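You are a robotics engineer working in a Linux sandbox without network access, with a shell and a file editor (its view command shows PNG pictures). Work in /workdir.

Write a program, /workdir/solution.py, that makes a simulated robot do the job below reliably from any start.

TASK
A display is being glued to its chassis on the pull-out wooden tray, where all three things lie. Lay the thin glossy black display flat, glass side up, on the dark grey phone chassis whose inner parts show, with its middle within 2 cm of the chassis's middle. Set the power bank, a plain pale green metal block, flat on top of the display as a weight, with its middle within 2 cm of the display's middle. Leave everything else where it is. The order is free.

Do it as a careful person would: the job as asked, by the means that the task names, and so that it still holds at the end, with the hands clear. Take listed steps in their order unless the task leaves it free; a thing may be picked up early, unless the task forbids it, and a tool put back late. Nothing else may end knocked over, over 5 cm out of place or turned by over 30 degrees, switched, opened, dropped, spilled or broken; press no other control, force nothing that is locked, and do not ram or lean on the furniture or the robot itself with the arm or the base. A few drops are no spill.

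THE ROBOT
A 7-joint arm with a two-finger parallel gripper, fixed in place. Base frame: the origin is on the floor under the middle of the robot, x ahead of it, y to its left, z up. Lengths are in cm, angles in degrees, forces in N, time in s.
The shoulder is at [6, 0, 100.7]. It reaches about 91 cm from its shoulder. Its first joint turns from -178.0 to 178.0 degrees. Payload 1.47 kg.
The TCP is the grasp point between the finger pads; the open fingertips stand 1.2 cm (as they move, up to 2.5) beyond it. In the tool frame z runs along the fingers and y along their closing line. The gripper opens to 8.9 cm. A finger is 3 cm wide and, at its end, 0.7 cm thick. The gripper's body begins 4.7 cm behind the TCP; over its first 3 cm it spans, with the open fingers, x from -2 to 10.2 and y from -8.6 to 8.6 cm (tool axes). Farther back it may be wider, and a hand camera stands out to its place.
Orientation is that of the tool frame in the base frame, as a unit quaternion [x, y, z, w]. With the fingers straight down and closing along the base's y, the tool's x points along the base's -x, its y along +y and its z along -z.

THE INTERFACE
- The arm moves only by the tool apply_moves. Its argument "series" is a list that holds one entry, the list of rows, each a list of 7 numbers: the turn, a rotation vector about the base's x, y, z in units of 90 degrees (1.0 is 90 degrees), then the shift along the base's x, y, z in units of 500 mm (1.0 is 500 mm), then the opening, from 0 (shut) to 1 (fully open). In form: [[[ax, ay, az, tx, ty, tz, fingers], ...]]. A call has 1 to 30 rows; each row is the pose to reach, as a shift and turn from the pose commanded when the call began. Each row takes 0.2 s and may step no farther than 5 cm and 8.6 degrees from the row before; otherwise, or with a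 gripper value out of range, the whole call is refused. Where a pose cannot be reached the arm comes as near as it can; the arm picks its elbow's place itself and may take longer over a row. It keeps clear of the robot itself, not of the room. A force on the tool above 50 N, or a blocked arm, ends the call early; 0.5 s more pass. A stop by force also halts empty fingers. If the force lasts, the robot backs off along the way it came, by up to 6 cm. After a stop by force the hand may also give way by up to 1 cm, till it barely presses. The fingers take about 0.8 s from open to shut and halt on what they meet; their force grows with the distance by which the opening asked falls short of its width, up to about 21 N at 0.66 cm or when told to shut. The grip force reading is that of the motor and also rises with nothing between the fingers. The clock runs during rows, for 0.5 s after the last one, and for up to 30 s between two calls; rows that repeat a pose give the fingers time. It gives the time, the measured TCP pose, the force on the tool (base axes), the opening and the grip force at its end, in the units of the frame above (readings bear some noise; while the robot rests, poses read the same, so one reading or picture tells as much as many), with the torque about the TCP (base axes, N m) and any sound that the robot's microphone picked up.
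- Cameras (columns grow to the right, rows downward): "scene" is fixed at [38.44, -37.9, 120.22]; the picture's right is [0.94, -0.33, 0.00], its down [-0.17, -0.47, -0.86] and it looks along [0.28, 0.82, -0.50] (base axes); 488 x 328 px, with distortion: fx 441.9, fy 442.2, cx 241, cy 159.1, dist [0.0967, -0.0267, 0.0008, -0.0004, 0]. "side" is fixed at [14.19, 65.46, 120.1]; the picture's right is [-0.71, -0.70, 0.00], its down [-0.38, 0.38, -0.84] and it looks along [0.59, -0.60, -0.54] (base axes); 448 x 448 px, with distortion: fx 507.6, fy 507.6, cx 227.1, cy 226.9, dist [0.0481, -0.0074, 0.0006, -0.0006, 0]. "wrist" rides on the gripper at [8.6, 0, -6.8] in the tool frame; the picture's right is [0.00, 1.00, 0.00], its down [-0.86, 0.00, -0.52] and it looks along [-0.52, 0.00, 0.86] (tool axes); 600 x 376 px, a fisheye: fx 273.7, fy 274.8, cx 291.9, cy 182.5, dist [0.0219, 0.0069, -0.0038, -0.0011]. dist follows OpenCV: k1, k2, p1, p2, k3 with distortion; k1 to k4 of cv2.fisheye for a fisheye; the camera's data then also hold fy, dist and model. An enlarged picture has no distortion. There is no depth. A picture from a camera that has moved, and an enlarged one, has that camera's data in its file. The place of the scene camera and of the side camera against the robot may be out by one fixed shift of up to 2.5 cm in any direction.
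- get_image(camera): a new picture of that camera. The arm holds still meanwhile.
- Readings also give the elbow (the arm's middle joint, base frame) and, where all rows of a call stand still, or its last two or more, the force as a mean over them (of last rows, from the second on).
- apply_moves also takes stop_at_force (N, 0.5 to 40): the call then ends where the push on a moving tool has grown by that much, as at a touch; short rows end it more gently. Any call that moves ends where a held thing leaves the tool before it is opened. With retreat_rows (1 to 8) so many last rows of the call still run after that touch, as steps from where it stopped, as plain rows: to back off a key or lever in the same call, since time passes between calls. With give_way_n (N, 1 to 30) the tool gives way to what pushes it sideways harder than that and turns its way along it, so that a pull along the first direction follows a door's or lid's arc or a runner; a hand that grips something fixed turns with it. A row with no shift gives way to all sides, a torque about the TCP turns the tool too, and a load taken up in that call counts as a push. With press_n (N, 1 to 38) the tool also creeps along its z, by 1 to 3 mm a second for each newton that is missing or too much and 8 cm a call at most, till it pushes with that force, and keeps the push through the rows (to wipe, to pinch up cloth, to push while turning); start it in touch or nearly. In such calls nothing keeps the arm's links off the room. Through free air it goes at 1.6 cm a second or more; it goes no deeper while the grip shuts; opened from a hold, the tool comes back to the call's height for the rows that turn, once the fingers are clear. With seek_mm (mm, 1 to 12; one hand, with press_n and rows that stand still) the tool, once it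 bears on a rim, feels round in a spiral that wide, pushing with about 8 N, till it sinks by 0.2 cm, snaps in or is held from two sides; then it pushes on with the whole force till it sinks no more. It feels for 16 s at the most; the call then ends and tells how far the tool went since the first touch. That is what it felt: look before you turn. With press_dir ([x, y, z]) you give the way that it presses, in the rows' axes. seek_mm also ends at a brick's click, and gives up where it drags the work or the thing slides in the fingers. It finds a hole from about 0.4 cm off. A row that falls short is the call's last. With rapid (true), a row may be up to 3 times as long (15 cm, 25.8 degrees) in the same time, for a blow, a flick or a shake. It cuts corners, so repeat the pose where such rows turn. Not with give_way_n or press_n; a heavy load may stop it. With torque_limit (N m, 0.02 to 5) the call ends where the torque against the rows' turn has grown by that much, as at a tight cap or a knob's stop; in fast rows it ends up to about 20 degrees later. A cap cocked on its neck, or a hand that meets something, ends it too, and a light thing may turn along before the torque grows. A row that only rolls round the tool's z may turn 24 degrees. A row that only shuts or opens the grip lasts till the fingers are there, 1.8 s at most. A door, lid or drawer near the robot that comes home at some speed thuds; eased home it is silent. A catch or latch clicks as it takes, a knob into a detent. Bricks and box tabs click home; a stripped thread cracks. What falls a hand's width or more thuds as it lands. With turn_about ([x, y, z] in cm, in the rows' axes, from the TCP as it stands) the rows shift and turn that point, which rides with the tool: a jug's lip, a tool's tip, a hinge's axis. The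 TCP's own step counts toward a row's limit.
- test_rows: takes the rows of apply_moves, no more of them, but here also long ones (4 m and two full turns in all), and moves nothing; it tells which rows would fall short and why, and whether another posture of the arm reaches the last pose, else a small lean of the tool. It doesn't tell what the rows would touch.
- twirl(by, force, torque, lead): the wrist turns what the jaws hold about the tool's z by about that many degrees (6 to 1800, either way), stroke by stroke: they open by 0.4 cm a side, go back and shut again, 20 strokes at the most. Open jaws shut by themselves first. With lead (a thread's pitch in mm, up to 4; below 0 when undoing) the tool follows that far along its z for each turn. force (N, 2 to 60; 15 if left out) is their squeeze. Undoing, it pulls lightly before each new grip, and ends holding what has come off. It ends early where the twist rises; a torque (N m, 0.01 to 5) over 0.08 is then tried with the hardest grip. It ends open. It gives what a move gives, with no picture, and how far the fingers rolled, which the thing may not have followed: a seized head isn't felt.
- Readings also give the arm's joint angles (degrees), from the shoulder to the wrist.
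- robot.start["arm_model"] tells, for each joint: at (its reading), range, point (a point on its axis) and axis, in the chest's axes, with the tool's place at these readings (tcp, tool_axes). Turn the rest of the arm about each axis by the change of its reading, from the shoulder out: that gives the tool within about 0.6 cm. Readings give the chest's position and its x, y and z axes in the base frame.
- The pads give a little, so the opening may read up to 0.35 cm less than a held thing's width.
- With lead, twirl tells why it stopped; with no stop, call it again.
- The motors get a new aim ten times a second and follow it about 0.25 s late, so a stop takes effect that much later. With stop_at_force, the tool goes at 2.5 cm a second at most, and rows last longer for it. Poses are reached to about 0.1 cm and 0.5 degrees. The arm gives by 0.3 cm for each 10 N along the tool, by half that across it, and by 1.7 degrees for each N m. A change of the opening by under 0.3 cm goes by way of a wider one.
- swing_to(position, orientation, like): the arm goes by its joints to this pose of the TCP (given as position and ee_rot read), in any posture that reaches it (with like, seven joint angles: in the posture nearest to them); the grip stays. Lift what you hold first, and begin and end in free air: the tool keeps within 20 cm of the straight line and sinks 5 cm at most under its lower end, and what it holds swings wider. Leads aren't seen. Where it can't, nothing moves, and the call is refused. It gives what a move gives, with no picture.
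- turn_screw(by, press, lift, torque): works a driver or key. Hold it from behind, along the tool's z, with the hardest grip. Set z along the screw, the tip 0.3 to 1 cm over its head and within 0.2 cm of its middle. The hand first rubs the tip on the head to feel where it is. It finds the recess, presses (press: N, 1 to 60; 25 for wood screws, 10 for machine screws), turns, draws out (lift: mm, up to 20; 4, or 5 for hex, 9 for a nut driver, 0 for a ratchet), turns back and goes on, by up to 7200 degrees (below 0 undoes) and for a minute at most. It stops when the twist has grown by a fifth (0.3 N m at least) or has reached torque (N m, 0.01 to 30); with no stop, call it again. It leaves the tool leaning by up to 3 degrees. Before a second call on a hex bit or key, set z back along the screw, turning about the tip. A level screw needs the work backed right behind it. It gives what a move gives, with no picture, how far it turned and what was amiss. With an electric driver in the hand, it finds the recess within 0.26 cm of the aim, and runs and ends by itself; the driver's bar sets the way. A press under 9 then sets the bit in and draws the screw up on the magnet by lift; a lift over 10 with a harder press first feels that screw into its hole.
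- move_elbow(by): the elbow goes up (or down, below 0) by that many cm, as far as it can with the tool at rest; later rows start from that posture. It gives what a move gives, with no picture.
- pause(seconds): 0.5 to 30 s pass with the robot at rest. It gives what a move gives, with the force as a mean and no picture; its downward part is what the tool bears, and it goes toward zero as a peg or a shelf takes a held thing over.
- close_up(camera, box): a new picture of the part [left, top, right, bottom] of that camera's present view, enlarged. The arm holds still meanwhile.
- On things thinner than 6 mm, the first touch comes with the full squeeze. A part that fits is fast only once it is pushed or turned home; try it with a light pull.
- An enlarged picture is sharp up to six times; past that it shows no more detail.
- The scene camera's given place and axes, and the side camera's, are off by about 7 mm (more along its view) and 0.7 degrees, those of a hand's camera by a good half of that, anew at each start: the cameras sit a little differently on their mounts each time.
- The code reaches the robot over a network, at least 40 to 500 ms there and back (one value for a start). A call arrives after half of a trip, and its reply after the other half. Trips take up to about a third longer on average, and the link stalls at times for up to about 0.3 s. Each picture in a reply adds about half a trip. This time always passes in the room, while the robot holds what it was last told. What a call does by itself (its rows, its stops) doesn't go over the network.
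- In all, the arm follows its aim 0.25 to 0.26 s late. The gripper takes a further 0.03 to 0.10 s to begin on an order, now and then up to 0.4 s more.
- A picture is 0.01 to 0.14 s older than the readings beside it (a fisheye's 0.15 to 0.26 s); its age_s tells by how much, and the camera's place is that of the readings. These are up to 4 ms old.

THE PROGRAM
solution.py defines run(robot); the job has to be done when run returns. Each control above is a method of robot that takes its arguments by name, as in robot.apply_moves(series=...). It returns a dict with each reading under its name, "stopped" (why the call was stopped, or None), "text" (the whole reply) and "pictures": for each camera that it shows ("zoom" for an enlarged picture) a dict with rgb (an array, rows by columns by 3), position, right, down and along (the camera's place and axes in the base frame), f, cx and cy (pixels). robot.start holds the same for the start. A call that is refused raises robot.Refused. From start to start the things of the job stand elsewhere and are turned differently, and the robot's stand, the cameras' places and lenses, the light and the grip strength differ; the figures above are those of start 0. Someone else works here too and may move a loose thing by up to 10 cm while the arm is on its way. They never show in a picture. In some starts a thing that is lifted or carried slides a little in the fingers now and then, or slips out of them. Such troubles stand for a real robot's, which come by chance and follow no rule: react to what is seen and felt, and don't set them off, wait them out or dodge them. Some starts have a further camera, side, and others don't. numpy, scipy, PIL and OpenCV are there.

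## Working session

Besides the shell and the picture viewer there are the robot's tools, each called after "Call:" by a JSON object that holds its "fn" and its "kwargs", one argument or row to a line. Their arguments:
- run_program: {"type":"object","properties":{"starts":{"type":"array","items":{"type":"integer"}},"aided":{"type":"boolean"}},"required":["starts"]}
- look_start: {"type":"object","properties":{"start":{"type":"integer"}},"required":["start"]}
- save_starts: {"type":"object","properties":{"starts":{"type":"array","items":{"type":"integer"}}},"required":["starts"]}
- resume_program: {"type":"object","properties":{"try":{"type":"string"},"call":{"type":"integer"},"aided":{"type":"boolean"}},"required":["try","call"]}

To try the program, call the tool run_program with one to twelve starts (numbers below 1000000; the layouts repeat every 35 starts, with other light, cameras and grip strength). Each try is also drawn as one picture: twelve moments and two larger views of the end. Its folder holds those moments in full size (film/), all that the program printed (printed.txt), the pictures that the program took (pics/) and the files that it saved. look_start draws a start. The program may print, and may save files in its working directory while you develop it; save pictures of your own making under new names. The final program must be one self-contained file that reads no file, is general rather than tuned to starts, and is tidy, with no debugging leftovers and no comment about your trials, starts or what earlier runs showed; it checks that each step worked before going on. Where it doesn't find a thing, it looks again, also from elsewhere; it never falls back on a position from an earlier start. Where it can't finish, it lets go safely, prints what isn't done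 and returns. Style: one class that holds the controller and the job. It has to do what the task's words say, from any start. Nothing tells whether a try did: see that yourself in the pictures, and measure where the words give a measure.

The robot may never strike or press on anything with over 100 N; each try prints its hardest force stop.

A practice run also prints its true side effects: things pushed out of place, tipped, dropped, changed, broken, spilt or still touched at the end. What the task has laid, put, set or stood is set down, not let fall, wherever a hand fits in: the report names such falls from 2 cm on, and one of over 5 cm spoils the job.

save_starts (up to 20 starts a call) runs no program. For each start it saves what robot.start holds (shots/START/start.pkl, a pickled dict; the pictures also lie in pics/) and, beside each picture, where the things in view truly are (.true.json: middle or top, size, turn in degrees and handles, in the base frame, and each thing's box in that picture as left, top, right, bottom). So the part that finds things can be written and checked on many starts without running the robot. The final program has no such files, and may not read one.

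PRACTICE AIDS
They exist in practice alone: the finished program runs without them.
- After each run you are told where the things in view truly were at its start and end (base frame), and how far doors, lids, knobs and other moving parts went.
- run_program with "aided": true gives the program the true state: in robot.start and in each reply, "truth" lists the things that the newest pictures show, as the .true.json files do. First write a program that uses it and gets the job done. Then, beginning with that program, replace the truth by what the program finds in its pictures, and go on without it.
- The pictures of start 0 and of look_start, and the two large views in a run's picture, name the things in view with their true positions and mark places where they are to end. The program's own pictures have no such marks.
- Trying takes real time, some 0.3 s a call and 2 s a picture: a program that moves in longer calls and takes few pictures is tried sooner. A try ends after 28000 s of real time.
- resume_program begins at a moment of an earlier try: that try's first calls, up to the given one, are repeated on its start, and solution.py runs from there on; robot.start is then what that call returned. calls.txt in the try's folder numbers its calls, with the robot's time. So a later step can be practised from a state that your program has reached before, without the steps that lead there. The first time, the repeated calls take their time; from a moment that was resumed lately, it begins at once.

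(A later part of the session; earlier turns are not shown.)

```bash
cd /workdir/dev; cat stacker.py | sed -n 1,420p
```

```text
"""Lay the display on the phone chassis and weigh it down with the power bank.

Lengths are in cm, angles in degrees, forces in N. The job is worked out in the tray's frame:
x runs inward from the inner face of the front lip, y to the left, z up from the tray's floor.
"""
from collections import namedtuple
from itertools import product

import cv2
import numpy as np
from numpy.linalg import norm
from scipy.optimize import linprog
from scipy.spatial.transform import Rotation

# A thing's pose is that of the middle of its underside, with x along its length.
Pose = namedtuple('Pose', 'position rotation')
# Rounded edges make a thing look smaller by inset. The fingertips go down beside it to low_grip over
# its underside, and must get below high_grip.
Kind = namedtuple('Kind', 'name length width height inset low_grip high_grip')
# Where the fingertips' lowest corner meets a thing (in the thing's axes), and the hand's lean.
Grip = namedtuple('Grip', 'offset shift level pitch')
Plan = namedtuple('Plan', 'thing grip route')
Fit = namedtuple('Fit', 'pose score visible')
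View = namedtuple('View', 'picture colours position axes hand_parts')

CHASSIS = Kind('chassis', 14.8, 6.8, 0.7, 0.0, None, None)
DISPLAY = Kind('display', 12.0, 6.2, 0.3, 0.11, -0.2, 0.17)
BANK = Kind('power bank', 10.4, 6.2, 1.1, 0.14, 0.3, 0.9)
STACK = (CHASSIS, DISPLAY, BANK)

# The workplace.
ROUGH_TRAY_HEIGHT = 67.0
TRAY_DEPTH = 25.0       # what lies farther in is out of reach under the counter
TRAY_HALF_WIDTH = 31.5
LIP_WIDTH, LIP_HEIGHT = 1.2, 1.4
HAND_DEPTH = 19.5       # the counter's face, less a margin
CROSSWISE_DEPTH = 10.5  # farther in, the hand has no room to turn across the tray
TURNING_DEPTHS = (9.0, 13.0)    # a thing is swung round in front of the clutter
CARRY_HEIGHT, HEADROOM = 1.9, 1.5     # over the tray, and over what a thing is taken from or set on

# The robot.
UP = np.array([0.0, 0.0, 1.0])
FINGERS_DOWN = Rotation.from_quat([0, 1, 0, 0])
UPPER_ARM, FOREARM, FOREARM_SKEW, WRIST_OFFSET, HAND_LENGTH = 29.77, 35.12, 12.75, 7.6, 24.7
FULL_OPENING, CLEAR_OPENING, HOLD_OPENING, PRESS_OPENING = 8.89, 7.1, 5.3, 3.0
FINGER_WIDTH, FINGER_THICKNESS, FINGER_TAPER, TIP_ROUNDING = 3.0, 0.7, 0.33, 0.14
TIP_REACH = ((0.0, 3.0, 5.88, 6.4, 6.86, 7.57, 8.89), (2.46, 2.46, 2.14, 2.03, 1.89, 1.70, 1.23))
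TIP_SIGHT = np.array([-0.61, 0.0, 0.79])    # from the wrist camera toward the shut fingertips
HAND_CORNERS = np.array([corner for box in (
    ((-1.5, 1.5), (-4.6, 4.6), (-3.0, 2.2)),
    ((-1.5, 1.5), (-8.6, 8.6), (-8.0, -3.0)),
    ((-2.5, 2.5), (-5.5, 5.5), (-15.0, -4.7)),
    ((-5.5, -3.0), (-2.0, 2.0), (-12.0, -8.3)),
    ((8.0, 10.8), (-1.2, 1.2), (-9.0, -6.0)),
    ((-5.0, 5.0), (-5.0, 5.0), (-25.0, -15.0))) for corner in product(*box)])
PITCHES = (0, 8, 12, 16, 20, 24, 28)
TIP_CLEARANCE = 0.16    # the fingertips come forward as they close
TOUCH_FORCE, PRESS_FORCE = 3.0, 6.0

# The job.
SEATED_DISTANCE, SEATED_ANGLE = 1.5, 12.0
STRAY_DISTANCE = 0.9    # a thing that lands by chance is left only if it is this near
ROUNDS = 30
GOOD_FIT, UNSEEN_EDGE, EXPECTED_BONUS = 0.66, 0.48, 0.2
GRAINS = (0.1, 0.035)   # steps of the coarse and of the fine search for an outline
VIEWPOINTS = ((2.5, 0, 25), (4, 14, 20), (4, -14, 20), (9, 0, 15), (9, 18, 14), (-4, 8, 18), (2.5, -22, 25))


class Stacker:
    """Finds the three things with the wrist camera and stacks them, checking every step."""

    def __init__(self, robot):
        self.robot = robot
        self.readings = robot.start
        self.opening = FULL_OPENING
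        self.tray = Pose(UP * ROUGH_TRAY_HEIGHT, Rotation.identity())
        self.tray_colour = None
        self.tray_seen = False
        self.mount_error = np.zeros(3)
        self.view = None
        self.things = {}
        self.failed_grips = {kind: [] for kind in STACK}
        self.in_place = set()
        self.turned_back = 0

    # ----- The job -----

    def do_job(self):
        undone = 'the display is not on the chassis and the power bank is not on the display'
        ready = False
        for done_rounds in range(ROUNDS + 1):
            try:
                if not ready:
                    self.find_tray()
                    ready = True
                kind, support = self.next_step()
                if kind is None:
                    print('Done: the display lies on the chassis, with the power bank on top.')
                    return
                undone = f'the {kind.name} is not in place'
                if done_rounds < ROUNDS:
                    self.transfer(kind, support)
            except (RuntimeError, self.robot.Refused) as trouble:
                print(f'Trouble: {trouble}.')
                self.let_go()
        print(f'Not done: {undone}.')

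    def next_step(self):
        """Look what to move next and onto what (None: onto the bare tray); no thing if all is done."""
        missing = self.survey()
        if missing:
            if BANK in missing or not any(self.overlap(BANK, kind, 0.0) for kind in self.things if kind is not BANK):
                raise RuntimeError('not to be seen: ' + ', '.join(kind.name for kind in missing))
            return BANK, None
        self.in_place = {kind for support, kind in zip(STACK, STACK[1:]) if self.seated(kind, support)}
        if DISPLAY not in self.in_place:
            if self.overlap(BANK, DISPLAY, -0.3) or self.overlap(BANK, CHASSIS, -0.3):
                return BANK, None
            return DISPLAY, CHASSIS
        if BANK not in self.in_place:
            return BANK, DISPLAY
        return None, None

    def seated(self, kind, support):
        upper, lower = self.things[kind], self.things[support]
        distance = SEATED_DISTANCE if kind in self.in_place else STRAY_DISTANCE
        skew = (self.heading(upper.rotation) - self.heading(lower.rotation) + 90) % 180 - 90
        return (norm((upper.position - lower.position)[:2]) < distance and abs(skew) < SEATED_ANGLE
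                and abs(upper.position[2] - lower.position[2] - support.height) < 0.1)

    def transfer(self, kind, support):
        """Take a thing and set it on its support, or first draw it to where it can be taken."""
        targets = self.targets_on(support) if support else self.parking_places(kind)
        plan = self.plan_grip(kind, self.things[kind], targets)
        if plan:
            plan = self.close_in(kind, plan, targets)
        if not plan:
            too_deep = support is CHASSIS and self.things[CHASSIS].position[0] > CROSSWISE_DEPTH
            self.drag(CHASSIS if too_deep else kind)
            return
        held = self.grasp(kind, plan)
        self.carry(kind, plan.route, held)
        if support and self.turned_back < 2 and not self.chassis_stays(kind):
            self.turned_back += 1
            self.carry(kind, plan.route[::-1], held)
            self.set_down(kind, plan.thing, held)
            raise RuntimeError('the chassis is no longer where it was')
        end = plan.route[-1]
        rest = Pose(end.position * [1, 1, 0] + UP * targets[0].position[2], end.rotation)
        if self.set_down(kind, rest, held) < -0.2 and support:
            del self.things[support]
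            raise RuntimeError(f'the {support.name} was not felt under the {kind.name}')
        self.in_place.add(kind)

    def close_in(self, kind, plan, targets):
        """Bring the open fingers just over the thing, following it by sight."""
        for _ in range(4):
            self.move(self.backed(self.grip_pose(plan.thing, plan.grip, CLEAR_OPENING), 9.0), CLEAR_OPENING)
            seen = self.sight(kind)
            moved = norm(seen.position - plan.thing.position) > 1.5
            plan = self.plan_grip(kind, seen, targets)
            if not plan:
                return None
            if moved:
                continue
            hover = self.backed(self.grip_pose(plan.thing, plan.grip, CLEAR_OPENING), 2.6)
            if self.move(hover, step=1.0, stop_at_force=2 * TOUCH_FORCE):
                raise RuntimeError(f'the hand met something on its way to the {kind.name}')
            seen = self.alike(self.sight(kind), plan.thing)
            if norm(seen.position - plan.thing.position) < 0.8:
                return plan._replace(thing=seen)
            plan = self.plan_grip(kind, seen, targets)
            self.move(self.backed(self.tcp, 6.0))
            if not plan:
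                return None
        raise RuntimeError(f'the {kind.name} does not stay in one place')

    def grasp(self, kind, plan):
        """Feel the way down beside the thing and grip it; gives the hand's pose on the thing."""
        def at_level(level):
            return self.grip_pose(plan.thing, plan.grip._replace(level=level), CLEAR_OPENING)
        self.move(at_level(kind.height + 0.9), step=0.5)
        self.move(at_level(plan.grip.level - 0.35), step=0.2, stop_at_force=TOUCH_FORCE)
        felt = (self.tcp.position - at_level(0.0).position) @ plan.thing.rotation.apply(UP)
        self.failed_grips[kind].append(self.tcp.position)
        if felt > kind.high_grip:
            raise RuntimeError(f'a finger found no room beside the {kind.name}')
        self.move(at_level(max(plan.grip.level, felt + 0.03)), step=0.5)
        self.set_opening(HOLD_OPENING)
        if not self.holds(kind):
            raise RuntimeError(f'the fingers did not close on the {kind.name}')
        held = self.compose(self.inverse(plan.thing), self.tcp)
        return Pose(held.position * [1, 0, 1], held.rotation)

    def carry(self, kind, route, held):
        """Lift the held thing, see that it came along, and take it low over the tray along the route."""
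        start = self.compose(self.tcp, self.inverse(held))
        lifted = Pose(start.position * [1, 1, 0] + UP * route[0].position[2], route[0].rotation)
        for leg in ([start, lifted], [lifted, *route[1:]]):
            stopped = self.follow([self.compose(pose, held) for before, after in zip(leg, leg[1:])
                                   for pose in self.path(before, after, 1.5, 5.0)])
            self.things[kind] = self.compose(self.tcp, self.inverse(held))
            if not self.holds(kind):
                raise RuntimeError(f'the {kind.name} slipped out of the fingers')
            if stopped:
                raise RuntimeError(f'the {kind.name} met something on its way')
            self.failed_grips[kind].clear()

    def chassis_stays(self, kind):
        """Whether nothing that shows past the held thing speaks against the chassis being where it was."""
        self.look()
        blocks = [self.block(kind, self.things[kind], 0.4)]
        fit = self.locate(CHASSIS, blocks) or self.refine(CHASSIS, self.things[CHASSIS], blocks)
        return fit.score > UNSEEN_EDGE - 0.05 and norm(fit.pose.position - self.things[CHASSIS].position) < 1.2

    def set_down(self, kind, rest, held):
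        """Lower the held thing till it bears and let go; gives how far over the expected level that was."""
        hand = self.compose(rest, held)
        for height, step in ((0.7, 0.4), (-1.3, 0.15)):
            if self.move(Pose(hand.position + UP * height, hand.rotation), step=step, stop_at_force=TOUCH_FORCE):
                break
        else:
            raise RuntimeError(f'the {kind.name} found nothing to rest on')
        self.things[kind] = rest
        if not self.holds(kind):
            raise RuntimeError(f'the {kind.name} slipped out of the fingers')
        over = self.tcp.position[2] - hand.position[2]
        self.set_opening(CLEAR_OPENING)
        self.move(Pose(self.tcp.position + UP * 8.0, self.tcp.rotation), step=2.0)
        return over

    def drag(self, kind):
        """Draw a thing that the fingers cannot get round toward free space, by its top."""
        self.failed_grips[kind].clear()
        thing = self.things[kind]
        rest, shift = self.plan_press(kind, thing), self.way_out(kind, thing)
        self.move(self.backed(rest, 6.0), PRESS_OPENING)
        self.move(self.backed(rest, 1.5), step=1.0, stop_at_force=2 * TOUCH_FORCE)
        if not self.move(self.backed(rest, -0.4), step=0.2, stop_at_force=TOUCH_FORCE):
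            raise RuntimeError(f'the fingers missed the top of the {kind.name}')
        goal = Pose(self.tcp.position + shift, self.tcp.rotation)
        poses = [self.tcp] * 4 + self.path(self.tcp, goal, 0.25)
        self.readings = self.robot.apply_moves(series=[self.rows(poses)], press_n=PRESS_FORCE, press_dir=[0, 0, -1])
        self.things[kind] = Pose(thing.position + shift, thing.rotation)
        self.move(self.backed(self.tcp, 8.0), step=2.0)

    def let_go(self):
        """Set down whatever is held, right where it is, open the fingers and take the hand up."""
        try:
            if self.opening == HOLD_OPENING:
                if self.readings['opening'] > HOLD_OPENING + 0.3:
                    self.move(Pose(self.tcp.position * [1, 1, 0] + UP, self.tcp.rotation),
                              step=0.2, stop_at_force=TOUCH_FORCE)
                opening = max(CLEAR_OPENING, self.readings['opening'] + 0.7)
                self.set_opening(opening)
                if self.readings['stopped']:
                    self.set_opening(opening)
            self.move(self.backed(self.tcp, max(0.0, 11.0 - self.tcp.position[2])), step=2.0)
        except (RuntimeError, self.robot.Refused) as trouble:
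            print(f'Trouble: {trouble}.')

    def holds(self, kind):
        return kind.width - 0.5 < self.readings['opening'] < kind.width + 0.3

    # ----- Planning -----

    def targets_on(self, support):
        base = self.things[support]
        return self.both_ways(Pose(base.position + UP * support.height, self.yaw(self.heading(base.rotation))))

    def parking_places(self, kind):
        """The nearest places on the bare tray with room for a thing and for the fingers."""
        here = self.things[kind].position
        places = [Pose(np.array([x, y, 0.0]), self.yaw(heading))
                  for x, heading in ((5.5, 90), (7.5, 0)) for y in np.arange(-26.0, 27.0)]
        places.sort(key=lambda place: 100 * self.clutter(self.footprint(kind, place, 1.8)).mean()
                    + 0.2 * norm(place.position - here))
        return places[:3]

    def plan_grip(self, kind, thing, targets):
        """The best grip with room for the fingers, from which a target can be reached."""
        if len(self.failed_grips[kind]) >= 3:
            return None
        last = kind.length / 2 - (0.55 if kind is DISPLAY else 1.8)
        options = []
        for way, offset, shift, pitch in product(self.both_ways(thing), np.linspace(-last, last, 15),
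                                                 (0.0, -0.2, 0.2), PITCHES):
            grip = Grip(offset, shift, 0.0, pitch)
            pose = self.grip_pose(way, grip, CLEAR_OPENING)
            if self.depth(pose) > HAND_DEPTH or not self.within_reach(pose):
                continue
            tips = self.fingertips(pose)
            by_lip = LIP_HEIGHT - np.maximum(tips[:, 0], 0.0) / FINGER_TAPER
            floor = (np.maximum(self.ground(tips, kind, 0.15), by_lip) - tips[:, 2]).max()
            if floor > kind.high_grip - 0.05:
                continue
            grip = grip._replace(level=max(kind.low_grip, floor + TIP_CLEARANCE))
            unknown = self.clutter(tips * [1, 1, 0]) & (self.ground(tips, None, 0.3) == 0)
            cost = ((0.25 if kind is DISPLAY else 0.8) * abs(offset) + 0.05 * pitch + 3 * abs(shift) + 3 * grip.level
                    + 0.004 * self.heading(way.rotation) + 4 * unknown.mean()
                    + 5 * sum(norm(pose.position - spot) < 1.4 for spot in self.failed_grips[kind]))
            options.append((cost, way, grip))
        for _, way, grip in sorted(options, key=lambda option: option[0]):
            for target in targets:
                route = self.plan_route(kind, way, grip, target)
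                if route:
                    return Plan(way, grip, route)
        return None

    def plan_route(self, kind, thing, grip, target):
        """The poses through which a held thing goes from over its place to over its target."""
        held = self.grip_pose(Pose(np.zeros(3), Rotation.identity()), grip._replace(shift=0.0), CLEAR_OPENING)
        tips = self.fingertips(self.compose(target, held))
        from_lip = min(tips[:, 0].min() - 0.25, self.footprint(kind, target, 0.2)[:, 0].min())
        start, end = (Pose(np.array([x, y, max(CARRY_HEIGHT, z + HEADROOM)]), self.yaw(self.heading(rotation)))
                      for (x, y, z), rotation in (thing, target))
        end.position[0] += np.clip(-from_lip, 0.0, 1.0)
        if self.depth(self.compose(end, held)) > HAND_DEPTH or not self.within_reach(self.compose(end, held)):
            return None
        for depth, turn_at in product(TURNING_DEPTHS, (14.0, 7.0, 0.0)):
            drawn = np.minimum(start.position, [depth, np.inf, np.inf])
            spot = end.position + (drawn - end.position) * turn_at / max(norm(drawn - end.position), turn_at, 1e-6)
            route = [start, Pose(drawn, start.rotation), Pose(np.append(spot[:2], drawn[2]), start.rotation),
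                     Pose(np.append(spot[:2], max(drawn[2], end.position[2])), end.rotation), end]
            if all(self.within_reach(self.compose(pose, held))
                   for before, after in zip(route, route[1:]) for pose in self.path(before, after, 10.0, 25.0)):
                return route
        return None

    def plan_press(self, kind, thing):
        """A pose with both fingertips on top of a thing, as near its middle as the hand gets."""
        way = self.alike(thing, Pose(thing.position, Rotation.identity()))
        for offset, pitch in product(np.arange(0.0, kind.length / 2 - 0.4, 0.5), PITCHES):
            spot = self.compose(way, Pose(np.array([-offset, 0.0, 0.0]), Rotation.identity()))
            hand = Pose(spot.position, spot.rotation * self.yaw(-self.heading(way.rotation)))
            pose = self.grip_pose(hand, Grip(0.0, 0.0, kind.height, pitch), PRESS_OPENING)
            if self.depth(pose) < HAND_DEPTH and self.within_reach(pose):
                return pose
        raise RuntimeError(f'the {kind.name} is out of reach')

    def way_out(self, kind, thing):
        """The short shift after which a thing has the most bare tray round it."""
        def cost(shift):
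            points = self.footprint(kind, Pose(thing.position + shift, thing.rotation), 1.5) * [1, 1, 0]
            others = self.clutter(points) & ~self.covers(kind, thing, points, 0.2)
            return others.mean() + 0.05 * max(0.0, thing.position[0] + shift[0] - CROSSWISE_DEPTH + 2.5)
        return min((self.yaw(angle).apply([2.5, 0, 0]) for angle in range(0, 360, 30)), key=cost)

    def grip_pose(self, thing, grip, opening):
        lean = Rotation.from_euler('y', -grip.pitch, degrees=True) * FINGERS_DOWN
        corner = lean.apply([FINGER_WIDTH / 2 if grip.pitch else 0.0, 0.0, np.interp(opening, *TIP_REACH)])
        return self.compose(thing, Pose(np.array([grip.offset, grip.shift, grip.level]) - corner, lean))

    @staticmethod
    def fingertips(pose):
        """Points on the ends of both fingers, over the stretch that they cover as they close."""
        across = CLEAR_OPENING / 2 + FINGER_THICKNESS - np.array([0.0, 0.4, 0.8, 1.1])
        points = product(np.linspace(-0.5, 0.5, 5) * FINGER_WIDTH, [*across, *-across],
                         [np.interp(CLEAR_OPENING, *TIP_REACH)])
        return pose.position + pose.rotation.apply(list(points))

    @staticmethod
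    def depth(pose):
        """How far in toward the counter the hand comes."""
        return pose.position[0] + pose.rotation.apply(HAND_CORNERS)[:, 0].max()

    def within_reach(self, pose):
        """Whether the arm gets there without stretching out, flipping its wrist or rolling it to its stop."""
        shoulder = np.add(self.readings['chest position'], self.robot.start['arm_model']['point'][1])
        along = pose.rotation.apply(UP)
        flange = pose.position - HAND_LENGTH * along - self.in_tray(shoulder)
        outward = flange * [1, 1, 0] / norm(flange[:2])
        aside = outward - along * (outward @ along)
        wrist = flange - WRIST_OFFSET * aside / norm(aside)
        span = norm(wrist)
        if not 20.0 < span < UPPER_ARM + FOREARM - 2.4:
            return False
        forearm_drop = np.arccos((FOREARM ** 2 + span ** 2 - UPPER_ARM ** 2) / (2 * FOREARM * span))
        bend = 90 - FOREARM_SKEW + np.degrees(np.arcsin(wrist[2] / span) - forearm_drop - np.arcsin(outward @ along))
        azimuth = np.degrees(np.arctan2(outward[1], outward[0]))
        return bend > 6.0 and azimuth - 25.0 < self.heading(pose.rotation) < 215.0

    # ----- Geometry -----

    @staticmethod
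    def yaw(angle):
        return Rotation.from_euler('z', angle, degrees=True)

    @staticmethod
    def heading(rotation):
        """The way that a thing's length or the hand's front points, from -90 to 270."""
        across = rotation.apply([0, 1, 0])
        return np.degrees(np.arctan2(across[1], across[0])) % 360 - 90

    @staticmethod
    def compose(outer, inner):
        return Pose(outer.position + outer.rotation.apply(inner.position), outer.rotation * inner.rotation)

    @staticmethod
    def inverse(pose):
        return Pose(-pose.rotation.inv().apply(pose.position), pose.rotation.inv())

    @staticmethod
    def backed(pose, distance):
        return Pose(pose.position - distance * pose.rotation.apply(UP), pose.rotation)

    def both_ways(self, pose):
        ways = [pose, Pose(pose.position, pose.rotation * self.yaw(180))]
        return sorted(ways, key=lambda way: self.heading(way.rotation))

    def alike(self, pose, model):
        """A thing's pose, told end for end like the model."""
        return min(self.both_ways(pose), key=lambda way: (way.rotation * model.rotation.inv()).magnitude())

    def in_tray(self, point):
        return self.tray.rotation.inv().apply(np.subtract(point, self.tray.position))

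    @staticmethod
    def footprint(kind, pose, margin):
        grid = np.mgrid[-1:1:25j, -1:1:15j, 0:1].reshape(3, -1).T
```

```bash
cd /workdir/dev; cat stacker.py | sed -n 420,900p
```

```text
        grid = np.mgrid[-1:1:25j, -1:1:15j, 0:1].reshape(3, -1).T
        return pose.position + pose.rotation.apply(grid * [kind.length / 2 + margin, kind.width / 2 + margin, 0])

    @staticmethod
    def covers(kind, pose, points, margin):
        local = (points - pose.position) @ pose.rotation.as_matrix()
        return (np.abs(local[..., :2]) < [kind.length / 2 + margin, kind.width / 2 + margin]).all(axis=-1)

    def overlap(self, kind, other, margin):
        return self.covers(other, self.things[other], self.footprint(kind, self.things[kind], 0.0), margin).any()

    def ground(self, points, kind, margin, others=(CHASSIS, DISPLAY, BANK)):
        """The height of the lip and of the other things under these points."""
        heights = LIP_HEIGHT * (np.abs(points[:, 0] + LIP_WIDTH / 2) < LIP_WIDTH / 2 + margin)
        for other in others:
            if other is not kind and other in self.things:
                pose = self.things[other]
                normal = pose.rotation.apply(UP)
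                top = pose.position[2] + (other.height - (points - pose.position)[:, :2] @ normal[:2]) / normal[2]
                heights = np.maximum(heights, top * self.covers(other, pose, points, margin))
        return heights

    def at_rest(self, kind, pose):
        """How a thing at this place lies on what is under it: as low as its supports allow."""
        flat = Pose(pose.position * [1, 1, 0], self.yaw(self.heading(pose.rotation)))
        if kind is CHASSIS:
            return flat
        points = self.footprint(kind, flat, 0.0)
        heights = self.ground(points, kind, -0.3, (CHASSIS,) if kind is DISPLAY else (CHASSIS, DISPLAY))
        if not heights.any():
            return flat
        plane = np.column_stack([(points - flat.position)[:, :2], np.ones(len(points))])
        slope_x, slope_y, height = linprog([0, 0, 1], -plane, -heights, bounds=(None, None)).x
        return Pose(flat.position + UP * height, Rotation.from_rotvec([slope_y, -slope_x, 0]) * flat.rotation)

    # ----- Moving -----

    @property
    def tcp(self):
        return Pose(self.in_tray(self.readings['position']),
                    self.tray.rotation.inv() * Rotation.from_quat(self.readings['ee_rot']))

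    def path(self, start, end, step, turn=7.0):
        """Poses along a straight line; the heading turns the way that the wrist's range allows."""
        first, last = self.heading(start.rotation), self.heading(end.rotation)
        lean = self.yaw(-first) * start.rotation
        tilt = (self.yaw(-last) * end.rotation * lean.inv()).as_rotvec(degrees=True)
        shift = end.position - start.position
        count = int(np.ceil(max(norm(shift) / step, np.hypot(last - first, norm(tilt)) / turn, 1.0)))
        return [Pose(start.position + part * shift,
                     self.yaw(first + part * (last - first)) * Rotation.from_rotvec(part * tilt, degrees=True) * lean)
                for part in np.arange(1, count + 1) / count]

    def rows(self, poses):
        here, to_base = self.tcp, self.tray.rotation
        return [[*(to_base.apply((pose.rotation * here.rotation.inv()).as_rotvec(degrees=True)) / 90).tolist(),
                 *(to_base.apply(pose.position - here.position) / 50).tolist(), min(1.0, self.opening / FULL_OPENING)]
                for pose in poses]

    def follow(self, poses, **stops):
        """Go through these poses, keeping off the counter; tells whether the robot stopped early."""
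        poses = [Pose(pose.position - [max(0.0, self.depth(pose) - HAND_DEPTH - 0.3), 0, 0], pose.rotation)
                 for pose in poses + poses[-1:]]
        for first in range(0, len(poses), 30):
            part = poses[first:first + 30]
            self.readings = self.robot.apply_moves(series=[self.rows(part)], **stops)
            if self.readings['stopped']:
                return True
            askew = np.degrees((self.tcp.rotation * part[-1].rotation.inv()).magnitude())
            if norm(self.tcp.position - part[-1].position) > 0.8 or askew > 3.0:
                raise RuntimeError('the arm fell short of its aim')
        return False

    def move(self, pose, opening=None, step=3.0, **stops):
        """Go straight to a pose; with a stop by force, tells whether the hand touched something."""
        self.opening = self.opening if opening is None else opening
        stopped = self.follow(self.path(self.tcp, pose, step), **stops)
        if stopped and not stops:
            raise RuntimeError(f'the arm was stopped ({self.readings["stopped"]})')
        return stopped

    def set_opening(self, opening):
        self.opening = opening
        self.readings = self.robot.apply_moves(series=[self.rows([self.tcp] * 3)])

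    def unwind(self, pose):
        """Swing to a pose in the posture in which the wrist has room to turn to the left."""
        goal = self.compose(self.tray, pose)
        azimuth = np.degrees(np.arctan2(goal.position[1], goal.position[0]))
        self.readings = self.robot.swing_to(position=goal.position.tolist(), orientation=goal.rotation.as_quat().tolist(),
                                            like=[float(azimuth), 10, 0, 120, 0, 50, 160])

    def go_to_viewpoint(self, x, y, z):
        pose = Pose(np.array([x, y, z]), FINGERS_DOWN)
        joints = self.readings['joint angles']
        if joints[6] < 0 or joints[5] < 0 or max(abs(joints[2]), abs(joints[4])) > 60:
            here = self.tcp
            self.move(Pose(np.array([min(here.position[0], 2.0), here.position[1], max(here.position[2], 20.0)]),
                           here.rotation))
            self.unwind(Pose(np.array([min(x, 0.0), y, max(z, 22.0)]), FINGERS_DOWN))
        self.move(pose, FULL_OPENING)

    # ----- Finding the tray and the things -----

    def find_tray(self):
        """Lay the tray's frame by sight, then make it exact by touch and by checking the camera."""
        self.first_sight()
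        self.view_tray()
        self.feel_tray()
        self.view_tray()
        self.check_scale()
        self.lay_frame(np.array([6.0, 0.0, 0.0]))

    def first_sight(self):
        """Look round for the chassis and for the tray's lip in front of it."""
        self.tray, self.tray_seen = Pose(UP * ROUGH_TRAY_HEIGHT, Rotation.identity()), False
        start = self.robot.start['position']
        azimuth = np.degrees(np.arctan2(start[1], start[0]))
        for heading in (None, azimuth, azimuth + 35, azimuth - 35, azimuth + 70, azimuth - 70):
            if heading is not None:
                self.unwind(self.compose(Pose(np.zeros(3), self.yaw(heading)), Pose([38.0, 0.0, 30.0], FINGERS_DOWN)))
            self.look()
            self.guess_tray_colour()
            chassis = self.locate(CHASSIS)
            if chassis:
                around = self.footprint(CHASSIS, chassis.pose, 4.0)
                self.gauge_tray_colour(around[~self.covers(CHASSIS, chassis.pose, around, 1.0)])
                if self.lay_frame(chassis.pose.position):
                    return
        raise RuntimeError('the tray with the chassis is not to be seen')

    def view_tray(self):
        self.go_to_viewpoint(*VIEWPOINTS[0])
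        self.look()
        self.gauge_tray_colour(np.mgrid[1:13, -24:25, 0:1].reshape(3, -1).T)
        if not self.lay_frame(np.array([6.0, 0.0, 0.0])):
            raise RuntimeError("the tray's lip is not to be seen")
        self.centre_frame()

    def guess_tray_colour(self):
        """The tray is among the brightest large surfaces in the view."""
        colours = self.view.colours.reshape(-1, 3)
        colours = colours[np.argsort(colours.sum(axis=1))]
        self.tray_colour = np.median(colours[round(0.85 * len(colours)):round(0.95 * len(colours))], axis=0)

    def gauge_tray_colour(self, points):
        """Take the tray's colour from the brighter, less orange ones of these points."""
        colours = self.sample(points)[~self.hidden(points)]
        colours = colours[colours.sum(axis=1) >= np.nanpercentile(colours.sum(axis=1), 30)]
        warmth = colours[:, 0] - colours[:, 2]
        if len(colours) > 10:
            self.tray_colour = np.median(colours[warmth <= np.percentile(warmth, 80)], axis=0)

    def lay_frame(self, inside):
        """Lay the frame on the straight edge, on the robot's side of a point, where the pale tray ends in wood."""
        away = inside - self.in_tray([0, 0, 0])
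        angles = np.degrees(np.arctan2(away[1], away[0])) + np.arange(-60, 61, 1.5)
        distances = np.arange(1.0, 20.0, 0.3)
        for _ in range(2):
            lines = np.stack(np.meshgrid(-distances, np.arange(-22.0, 23.0, 1.5), LIP_HEIGHT, indexing='ij'), -1)
            points = inside * [1, 1, 0] + lines[:, :, 0] @ self.yaw(-angles).as_matrix()[:, None]
            wood = np.where(self.hidden(points), np.nan, np.clip(-self.tones(points)[1] / 0.35, 0, 1))
            steps = wood[:, 4:] - wood[:, :-4]
            steps = np.nansum(steps, axis=2) / np.maximum(np.isfinite(steps).sum(axis=2), 18)
            best, at = np.unravel_index(steps.argmax(), steps.shape)
            angle, distance = angles[best], distances[at + 2]
            if steps.max() < 0.25:
                return False
            angles, distances = angle + np.arange(-2, 2.1, 0.2), distance + np.arange(-1.0, 1.0, 0.12)
        lip = Pose(inside * [1, 1, 0] - self.yaw(angle).apply([distance, 0, 0]), self.yaw(angle))
        self.set_frame(self.compose(self.tray, lip))
        return True

    def centre_frame(self):
        """Shift the frame along the lip to the middle of the lip's length."""
        along = np.arange(-55.0, 55.0, 0.5)
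        wood = [np.clip(-self.tones(np.stack(np.broadcast_arrays(x, along, LIP_HEIGHT), -1))[1] / 0.35, 0, 1)
                for x in (-0.6, 0.6)]
        width = np.ones(round(4 * TRAY_HALF_WIDTH))
        middle = along[np.convolve(np.nan_to_num(wood[0] - wood[1]), width, 'same').argmax()]
        self.set_frame(self.compose(self.tray, Pose(np.array([0.0, middle, 0.0]), Rotation.identity())))

    def set_frame(self, frame):
        self.tray, self.tray_seen = frame, True
        self.adopt(self.view.picture)

    def feel_tray(self):
        """Touch the tray where it is barest to learn its level."""
        grid = np.moveaxis(np.mgrid[-1:15:0.5, -34:34:0.5, 0:1][..., 0], 0, -1)
        taken = grid[cv2.medianBlur(np.uint8(self.clutter(grid)), 3) > 0]
        spot = max((np.array([x, y, 0.0]) for x in (5.0, 7.0, 9.0) for y in np.arange(-24.0, 25.0)),
                   key=lambda spot: norm(taken - spot, axis=1).min(initial=20.0))
        self.move(Pose(spot + UP * 7.0, FINGERS_DOWN), 0.0)
        self.check_bare(spot)
        if not self.move(Pose(spot - UP, FINGERS_DOWN), step=0.3, stop_at_force=TOUCH_FORCE):
            raise RuntimeError('the tray was not felt')
        level = self.tcp.position[2] - np.interp(0.0, *TIP_REACH)
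        self.move(self.backed(self.tcp, 2.0), step=1.0)
        self.check_bare(spot)
        self.check_mount()
        self.tray = Pose(self.tray.position + UP * level, self.tray.rotation)

    def check_bare(self, spot):
        self.look()
        if self.clutter(spot + np.mgrid[-2:2:9j, -1.5:1.5:7j, 0:1].reshape(3, -1).T).mean() > 0.15:
            raise RuntimeError('something lies where the tray was to be felt')

    def check_scale(self):
        """Correct the camera's distance by how large the chassis looks."""
        chassis, error = self.locate(CHASSIS), self.mount_error
        if not chassis:
            return

        def fit(shift):
            self.mount_error = error + shift * TIP_SIGHT
            self.adopt(self.view.picture)
            return self.refine(CHASSIS, chassis.pose, []).score
        shifts = np.arange(-1.8, 1.9, 0.2)
        scores = np.array([fit(shift) for shift in shifts])
        fit(np.average(shifts, weights=np.exp(30 * scores)))

    def check_mount(self):
        """Correct the camera's place by where the shut fingertips show against the bare tray."""
        hand, tip = self.tcp, np.array([FINGER_WIDTH / 2, 0.0, np.interp(0.0, *TIP_REACH)])
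        across = np.array([0.0, 1.0, 0.0])
        beyond = np.cross(across, TIP_SIGHT)
        side, end = np.mgrid[-2.4:2.41:0.03, -1.8:1.81:0.03]
        bright = self.tones(hand.position + hand.rotation.apply(
            (tip + side[..., None] * across + end[..., None] * beyond).reshape(-1, 3)).reshape(*side.shape, 3))[0]
        finger = np.float32(bright < (np.nanpercentile(bright, 5) + np.nanpercentile(bright, 70)) / 2)
        shape = np.float32((np.abs(side) < FINGER_THICKNESS) & (end < -TIP_ROUNDING))[40:-40, 40:-40]
        match = cv2.matchTemplate(finger, shape, cv2.TM_SQDIFF) / shape.size
        if not match.min() < 0.1:
            raise RuntimeError('the fingertips are not to be seen')
        off_side, off_end = (np.array(np.unravel_index(match.argmin(), match.shape)) - 40) * 0.03
        self.mount_error -= off_side * across + off_end * beyond

    def survey(self):
        """Find the three things, from as many places as it takes; gives those that were not found."""
        found = {}
        for viewpoint in VIEWPOINTS:
            self.go_to_viewpoint(*viewpoint)
            self.look()
            self.pick_out(found)
            if len(found) == len(STACK):
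                break
        return [kind for kind in STACK if kind not in found]

    def pick_out(self, found):
        """Add what the view shows to the things found. Each may hide or bear another, so it is gone over twice."""
        wanted = [kind for kind in STACK if kind not in found]
        for kind in [kind for kind in (BANK, CHASSIS, DISPLAY, CHASSIS, BANK) if kind in wanted]:
            fit = self.locate(kind, self.blocks_over(kind, found))
            if fit:
                found[kind] = self.things[kind] = fit.pose

    def blocks_over(self, kind, poses):
        return [self.block(other, poses[other], 0.15) for other in STACK[STACK.index(kind) + 1:] if other in poses]

    @staticmethod
    def block(kind, pose, margin):
        half = np.array([kind.length / 2 + margin, kind.width / 2 + margin, 0.0])
        return pose, -half, half + UP * kind.height

    def sight(self, kind):
        """Where a thing lies now, by a new picture."""
        self.look()
        fit = self.locate(kind, self.blocks_over(kind, self.things))
        if not fit:
            raise RuntimeError(f'the {kind.name} is no longer in sight')
        self.things[kind] = fit.pose
        return fit.pose

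    # ----- Seeing -----

    def look(self):
        self.adopt(self.robot.get_image(camera='wrist')['pictures']['wrist'])

    def adopt(self, picture):
        """Make a picture of the wrist camera, taken from where the hand is, the present view."""
        hand, gap = self.tcp, self.readings['opening'] / 2
        reach = np.interp(2 * gap, *TIP_REACH)
        parts = [(hand, (-3.0, -6.0, -15.0), (2.4, 6.0, -4.2))]
        for pose in (hand, Pose(hand.position, hand.rotation * self.yaw(180))):
            parts += [(pose, (-1.8, gap - 0.2, -3.0), (1.8, gap + 1.2, reach + 0.3)),
                      (pose, (-1.5, gap, -6.0), (1.5, gap + 4.0, reach - 2.8))]
        colours = np.log(cv2.GaussianBlur(np.float32(picture['rgb']), (0, 0), 0.6) + 8)
        self.view = View(picture, colours, self.in_tray(picture['position']) + hand.rotation.apply(self.mount_error),
                         self.tray.rotation.inv().apply([picture[axis] for axis in ('right', 'down', 'along')]), parts)

    def sample(self, points):
        """The logarithm of the colour in which each point is seen; not a number outside the picture."""
        picture = self.view.picture
        x, y, z = np.moveaxis((points - self.view.position) @ self.view.axes.T, -1, 0)
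        radius = np.hypot(x, y) + 1e-9
        angle = np.arctan2(radius, z)
        scale = angle * np.polyval([*picture['dist'][::-1], 1.0], angle ** 2) / radius
        columns = np.where(angle < np.radians(60), picture['cx'] + picture['f'] * x * scale, -9)
        rows = picture['cy'] + picture['fy'] * y * scale
        maps = [np.float32(pixels).reshape(-1, points.shape[-2]) for pixels in (columns, rows)]
        return cv2.remap(self.view.colours, *maps, cv2.INTER_LINEAR, borderValue=[np.nan] * 3).reshape(points.shape)

    def hidden(self, points, blocks=()):
        """Which points lie behind the hand, or behind one of these blocks (pose, low corner, high corner)."""
        hidden = np.zeros(points.shape[:-1], bool)
        for pose, low, high in [*self.view.hand_parts, *blocks]:
            axes = pose.rotation.as_matrix()
            eye, rays = (self.view.position - pose.position) @ axes, (points - self.view.position) @ axes + 1e-9
            near, far = (low - eye) / rays, (high - eye) / rays
            enter, leave = np.minimum(near, far).max(axis=-1), np.maximum(near, far).min(axis=-1)
            hidden |= (enter < leave) & (leave > 0)
        return hidden

    def tones(self, points):
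        """How much brighter, bluer and greener than the tray each point looks."""
        red, green, blue = np.moveaxis(self.sample(points) - self.tray_colour, -1, 0)
        return (red + green + blue) / 3, blue - red, green - red

    def clutter(self, points):
        """Which of these points are seen to be other than bare tray."""
        bright, blue, green = self.tones(points)
        return ((bright < -1.0) | (np.abs(blue) > 0.18) | (np.abs(green) > 0.12)) & ~self.hidden(points)

    def likeness(self, kind, points):
        """From 0 to 1, how much the colour at each point speaks for this kind of thing."""
        bright, blue, green = self.tones(points)
        if kind is BANK:
            return np.clip((green + blue - 0.42) / 0.25, 0, 1) * (green < 0.6) * (bright > -1.0)
        dark = np.clip((-bright - 0.3) / 0.4, 0, 1) * (np.abs(green) < 0.35)
        mirrored = 0.7 * np.clip((blue - 0.1) / 0.15, 0, 1) * (green < 0.25)
        return np.maximum(dark, mirrored)

    def locate(self, kind, blocks=()):
        """The best fit of a thing in the view, if there is a good one; where it is expected, less will do."""
        expected = [self.things[kind]] if kind in self.things else []
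        candidates = [self.refine(kind, pose, blocks, GRAINS[-1:]) for pose in expected]
        candidates += [self.refine(kind, guess, blocks) for guess in expected + self.propose(kind, blocks)]
        fits = []
        for fit in candidates:
            if any(norm((fit.pose.position - pose.position)[:2]) < 0.8 for pose in expected) and fit.visible > 0.1:
                fit = fit._replace(score=fit.score + EXPECTED_BONUS)
            if fit.score > GOOD_FIT and self.on_tray(fit.pose.position):
                fits.append(fit)
        return max(fits, key=lambda fit: fit.score, default=None)

    def on_tray(self, points):
        within = (points[..., 0] > 0) & (points[..., 0] < TRAY_DEPTH) & (np.abs(points[..., 1]) < TRAY_HALF_WIDTH)
        return within | (not self.tray_seen)

    def propose(self, kind, blocks):
        """The places where a patch of a thing's size and colour stands out in the view from above."""
        cell = 1 / 3
        xs, ys = (slice(-4, 34, cell), slice(-42, 42, cell)) if self.tray_seen else (slice(0, 95, cell), slice(-80, 80, cell))
        grid = np.moveaxis(np.mgrid[xs, ys, 0:1][..., 0], 0, -1) + UP * kind.height
        maps = [self.likeness(kind, grid)]
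        if kind is DISPLAY:
            maps.append(np.clip((-self.tones(grid)[0] - 0.9) / 0.4, 0, 1))
        unseen = np.isnan(maps[0]) | self.hidden(grid, blocks)
        patch = np.moveaxis(np.mgrid[-28:29, -28:29, 0:1][..., 0], 0, -1) * cell
        kernels = []
        for angle in range(0, 180, 10):
            inner, outer = (self.covers(kind, Pose(np.zeros(3), self.yaw(angle)), patch, margin) for margin in (0, 1.0))
            kernels.append(np.float32(inner / inner.sum() - (outer & ~inner) / (outer & ~inner).sum()))
        guesses = []
        for values in maps:
            values = np.float32(np.where(unseen, 0.0, values - 0.4))
            answers = np.array([cv2.filter2D(values, -1, kernel) for kernel in kernels])
            best = answers.max(axis=0) * self.on_tray(grid)
            for _ in range(5):
                row, column = np.unravel_index(best.argmax(), best.shape)
                guesses.append(Pose(grid[row, column] * [1, 1, 0], self.yaw(10 * answers[:, row, column].argmax())))
                best[max(0, row - 7):row + 8, max(0, column - 7):column + 8] = 0
        return guesses

    def refine(self, kind, pose, blocks, grains=GRAINS):
        """Shift and turn a thing's outline onto the edges near it, and rate the outcome."""
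        half = np.array([kind.length / 2, kind.width / 2, 0.0]) - kind.inset * (1 - UP)
        normals = np.repeat([[1.0, 0, 0], [-1, 0, 0], [0, 1, 0], [0, -1, 0]], 20, axis=0)
        outline = normals * half + np.tile(np.linspace(-1, 1, 20), 4)[:, None] * np.abs(normals[:, [1, 0, 2]]) * (half - 0.7)
        levers = np.cross(outline, normals)[:, 2] / half[0]
        for grain in grains:
            pose = self.at_rest(kind, pose)
            steps, slack = np.arange(-12, 13), np.arange(-round(0.14 / grain), round(0.14 / grain) + 1)
            contrast, seen = self.edge_profiles(kind, pose, outline, normals, np.arange(-30, 31) * grain, blocks)
            # By turn, side and outward shift: how well that side of the outline lies on an edge.
            picks = 30 + np.rint(np.outer(steps, levers)).astype(int)[..., None] + np.arange(-16, 17)
            picks = np.arange(len(outline))[:, None], picks
            sides = np.log(0.02 + np.where(seen, contrast, UNSEEN_EDGE)[picks].reshape(len(steps), 4, 20, -1).mean(axis=2))
            # By turn, axis and shift: the same for two opposite sides, with some slack in the size.
            pairs = (sides[:, 0::2, 16 + slack[:, None] + steps] + sides[:, 1::2, 16 + slack[:, None] - steps]
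                     - 0.4 * grain * np.abs(slack)[:, None]).max(axis=2) - 0.02 * grain * np.abs(steps)
            totals = pairs.max(axis=2).sum(axis=1) - 0.02 * grain * np.abs(steps)
            turn = totals.argmax()
            shift = np.append(steps[pairs[turn].argmax(axis=1)] * grain, 0.0)
            pose = self.compose(pose, Pose(shift, Rotation.from_rotvec(UP * steps[turn] * grain / half[0])))
        face = self.footprint(kind, pose, -0.4) + UP * kind.height
        alike, bright = self.likeness(kind, face), self.tones(face)[0]
        shown = np.isfinite(bright) & ~self.hidden(face, blocks)
        score = np.exp(totals[turn] / 4) * min(1.0, (alike[shown].sum() + 10) / (0.75 * shown.sum() + 10))
        if kind is DISPLAY:
            score *= min(1.0, ((bright[shown] < -1.0).sum() + 10) / (0.3 * shown.sum() + 10))
        return Fit(pose, score, (~self.hidden(pose.position + pose.rotation.apply(outline), blocks)
                                 & np.isfinite(contrast[:, 30])).mean())

    def edge_profiles(self, kind, pose, outline, normals, offsets, blocks):
        """How much like the thing's edge the view looks at these offsets from each point of its outline."""
        eye = self.compose(self.inverse(pose), Pose(self.view.position, pose.rotation)).position
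        # A dark thing's side that faces the camera belongs to its outline.
        facing = (((eye - outline) * normals).sum(axis=1) > 0) & (kind is not BANK)
        edge = outline + UP * kind.height * np.where(facing, 0.15, 1.0)[:, None]
        gap = max(offsets[1] - offsets[0], 0.08, 0.0045 * norm(eye))
        inner, outer = (pose.position + (edge[:, None] + normals[:, None] * (offsets + side * gap)[:, None])
                        @ pose.rotation.as_matrix().T for side in (-1, 1))
        bright, blue, green = np.subtract(self.tones(inner), self.tones(outer))
        step = {BANK: 1.5 * (green + blue), CHASSIS: -bright, DISPLAY: np.hypot(bright, 1.5 * blue)}[kind]
        step = np.maximum(step - 0.05, 0)
        seen = np.isfinite(step) & ~self.hidden(inner, blocks) & ~self.hidden(outer, blocks)
        if kind is DISPLAY and CHASSIS in self.things:
            # The chassis's own outline says nothing about the display.
            chassis = self.things[CHASSIS]
            seen &= ~(self.hidden(inner, [self.block(CHASSIS, chassis, 0.3)])
                      & ~self.hidden(outer, [self.block(CHASSIS, chassis, -0.15)]))
        return step / np.hypot(step, 0.3), seen


def run(robot):
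    Stacker(robot).do_job()
```

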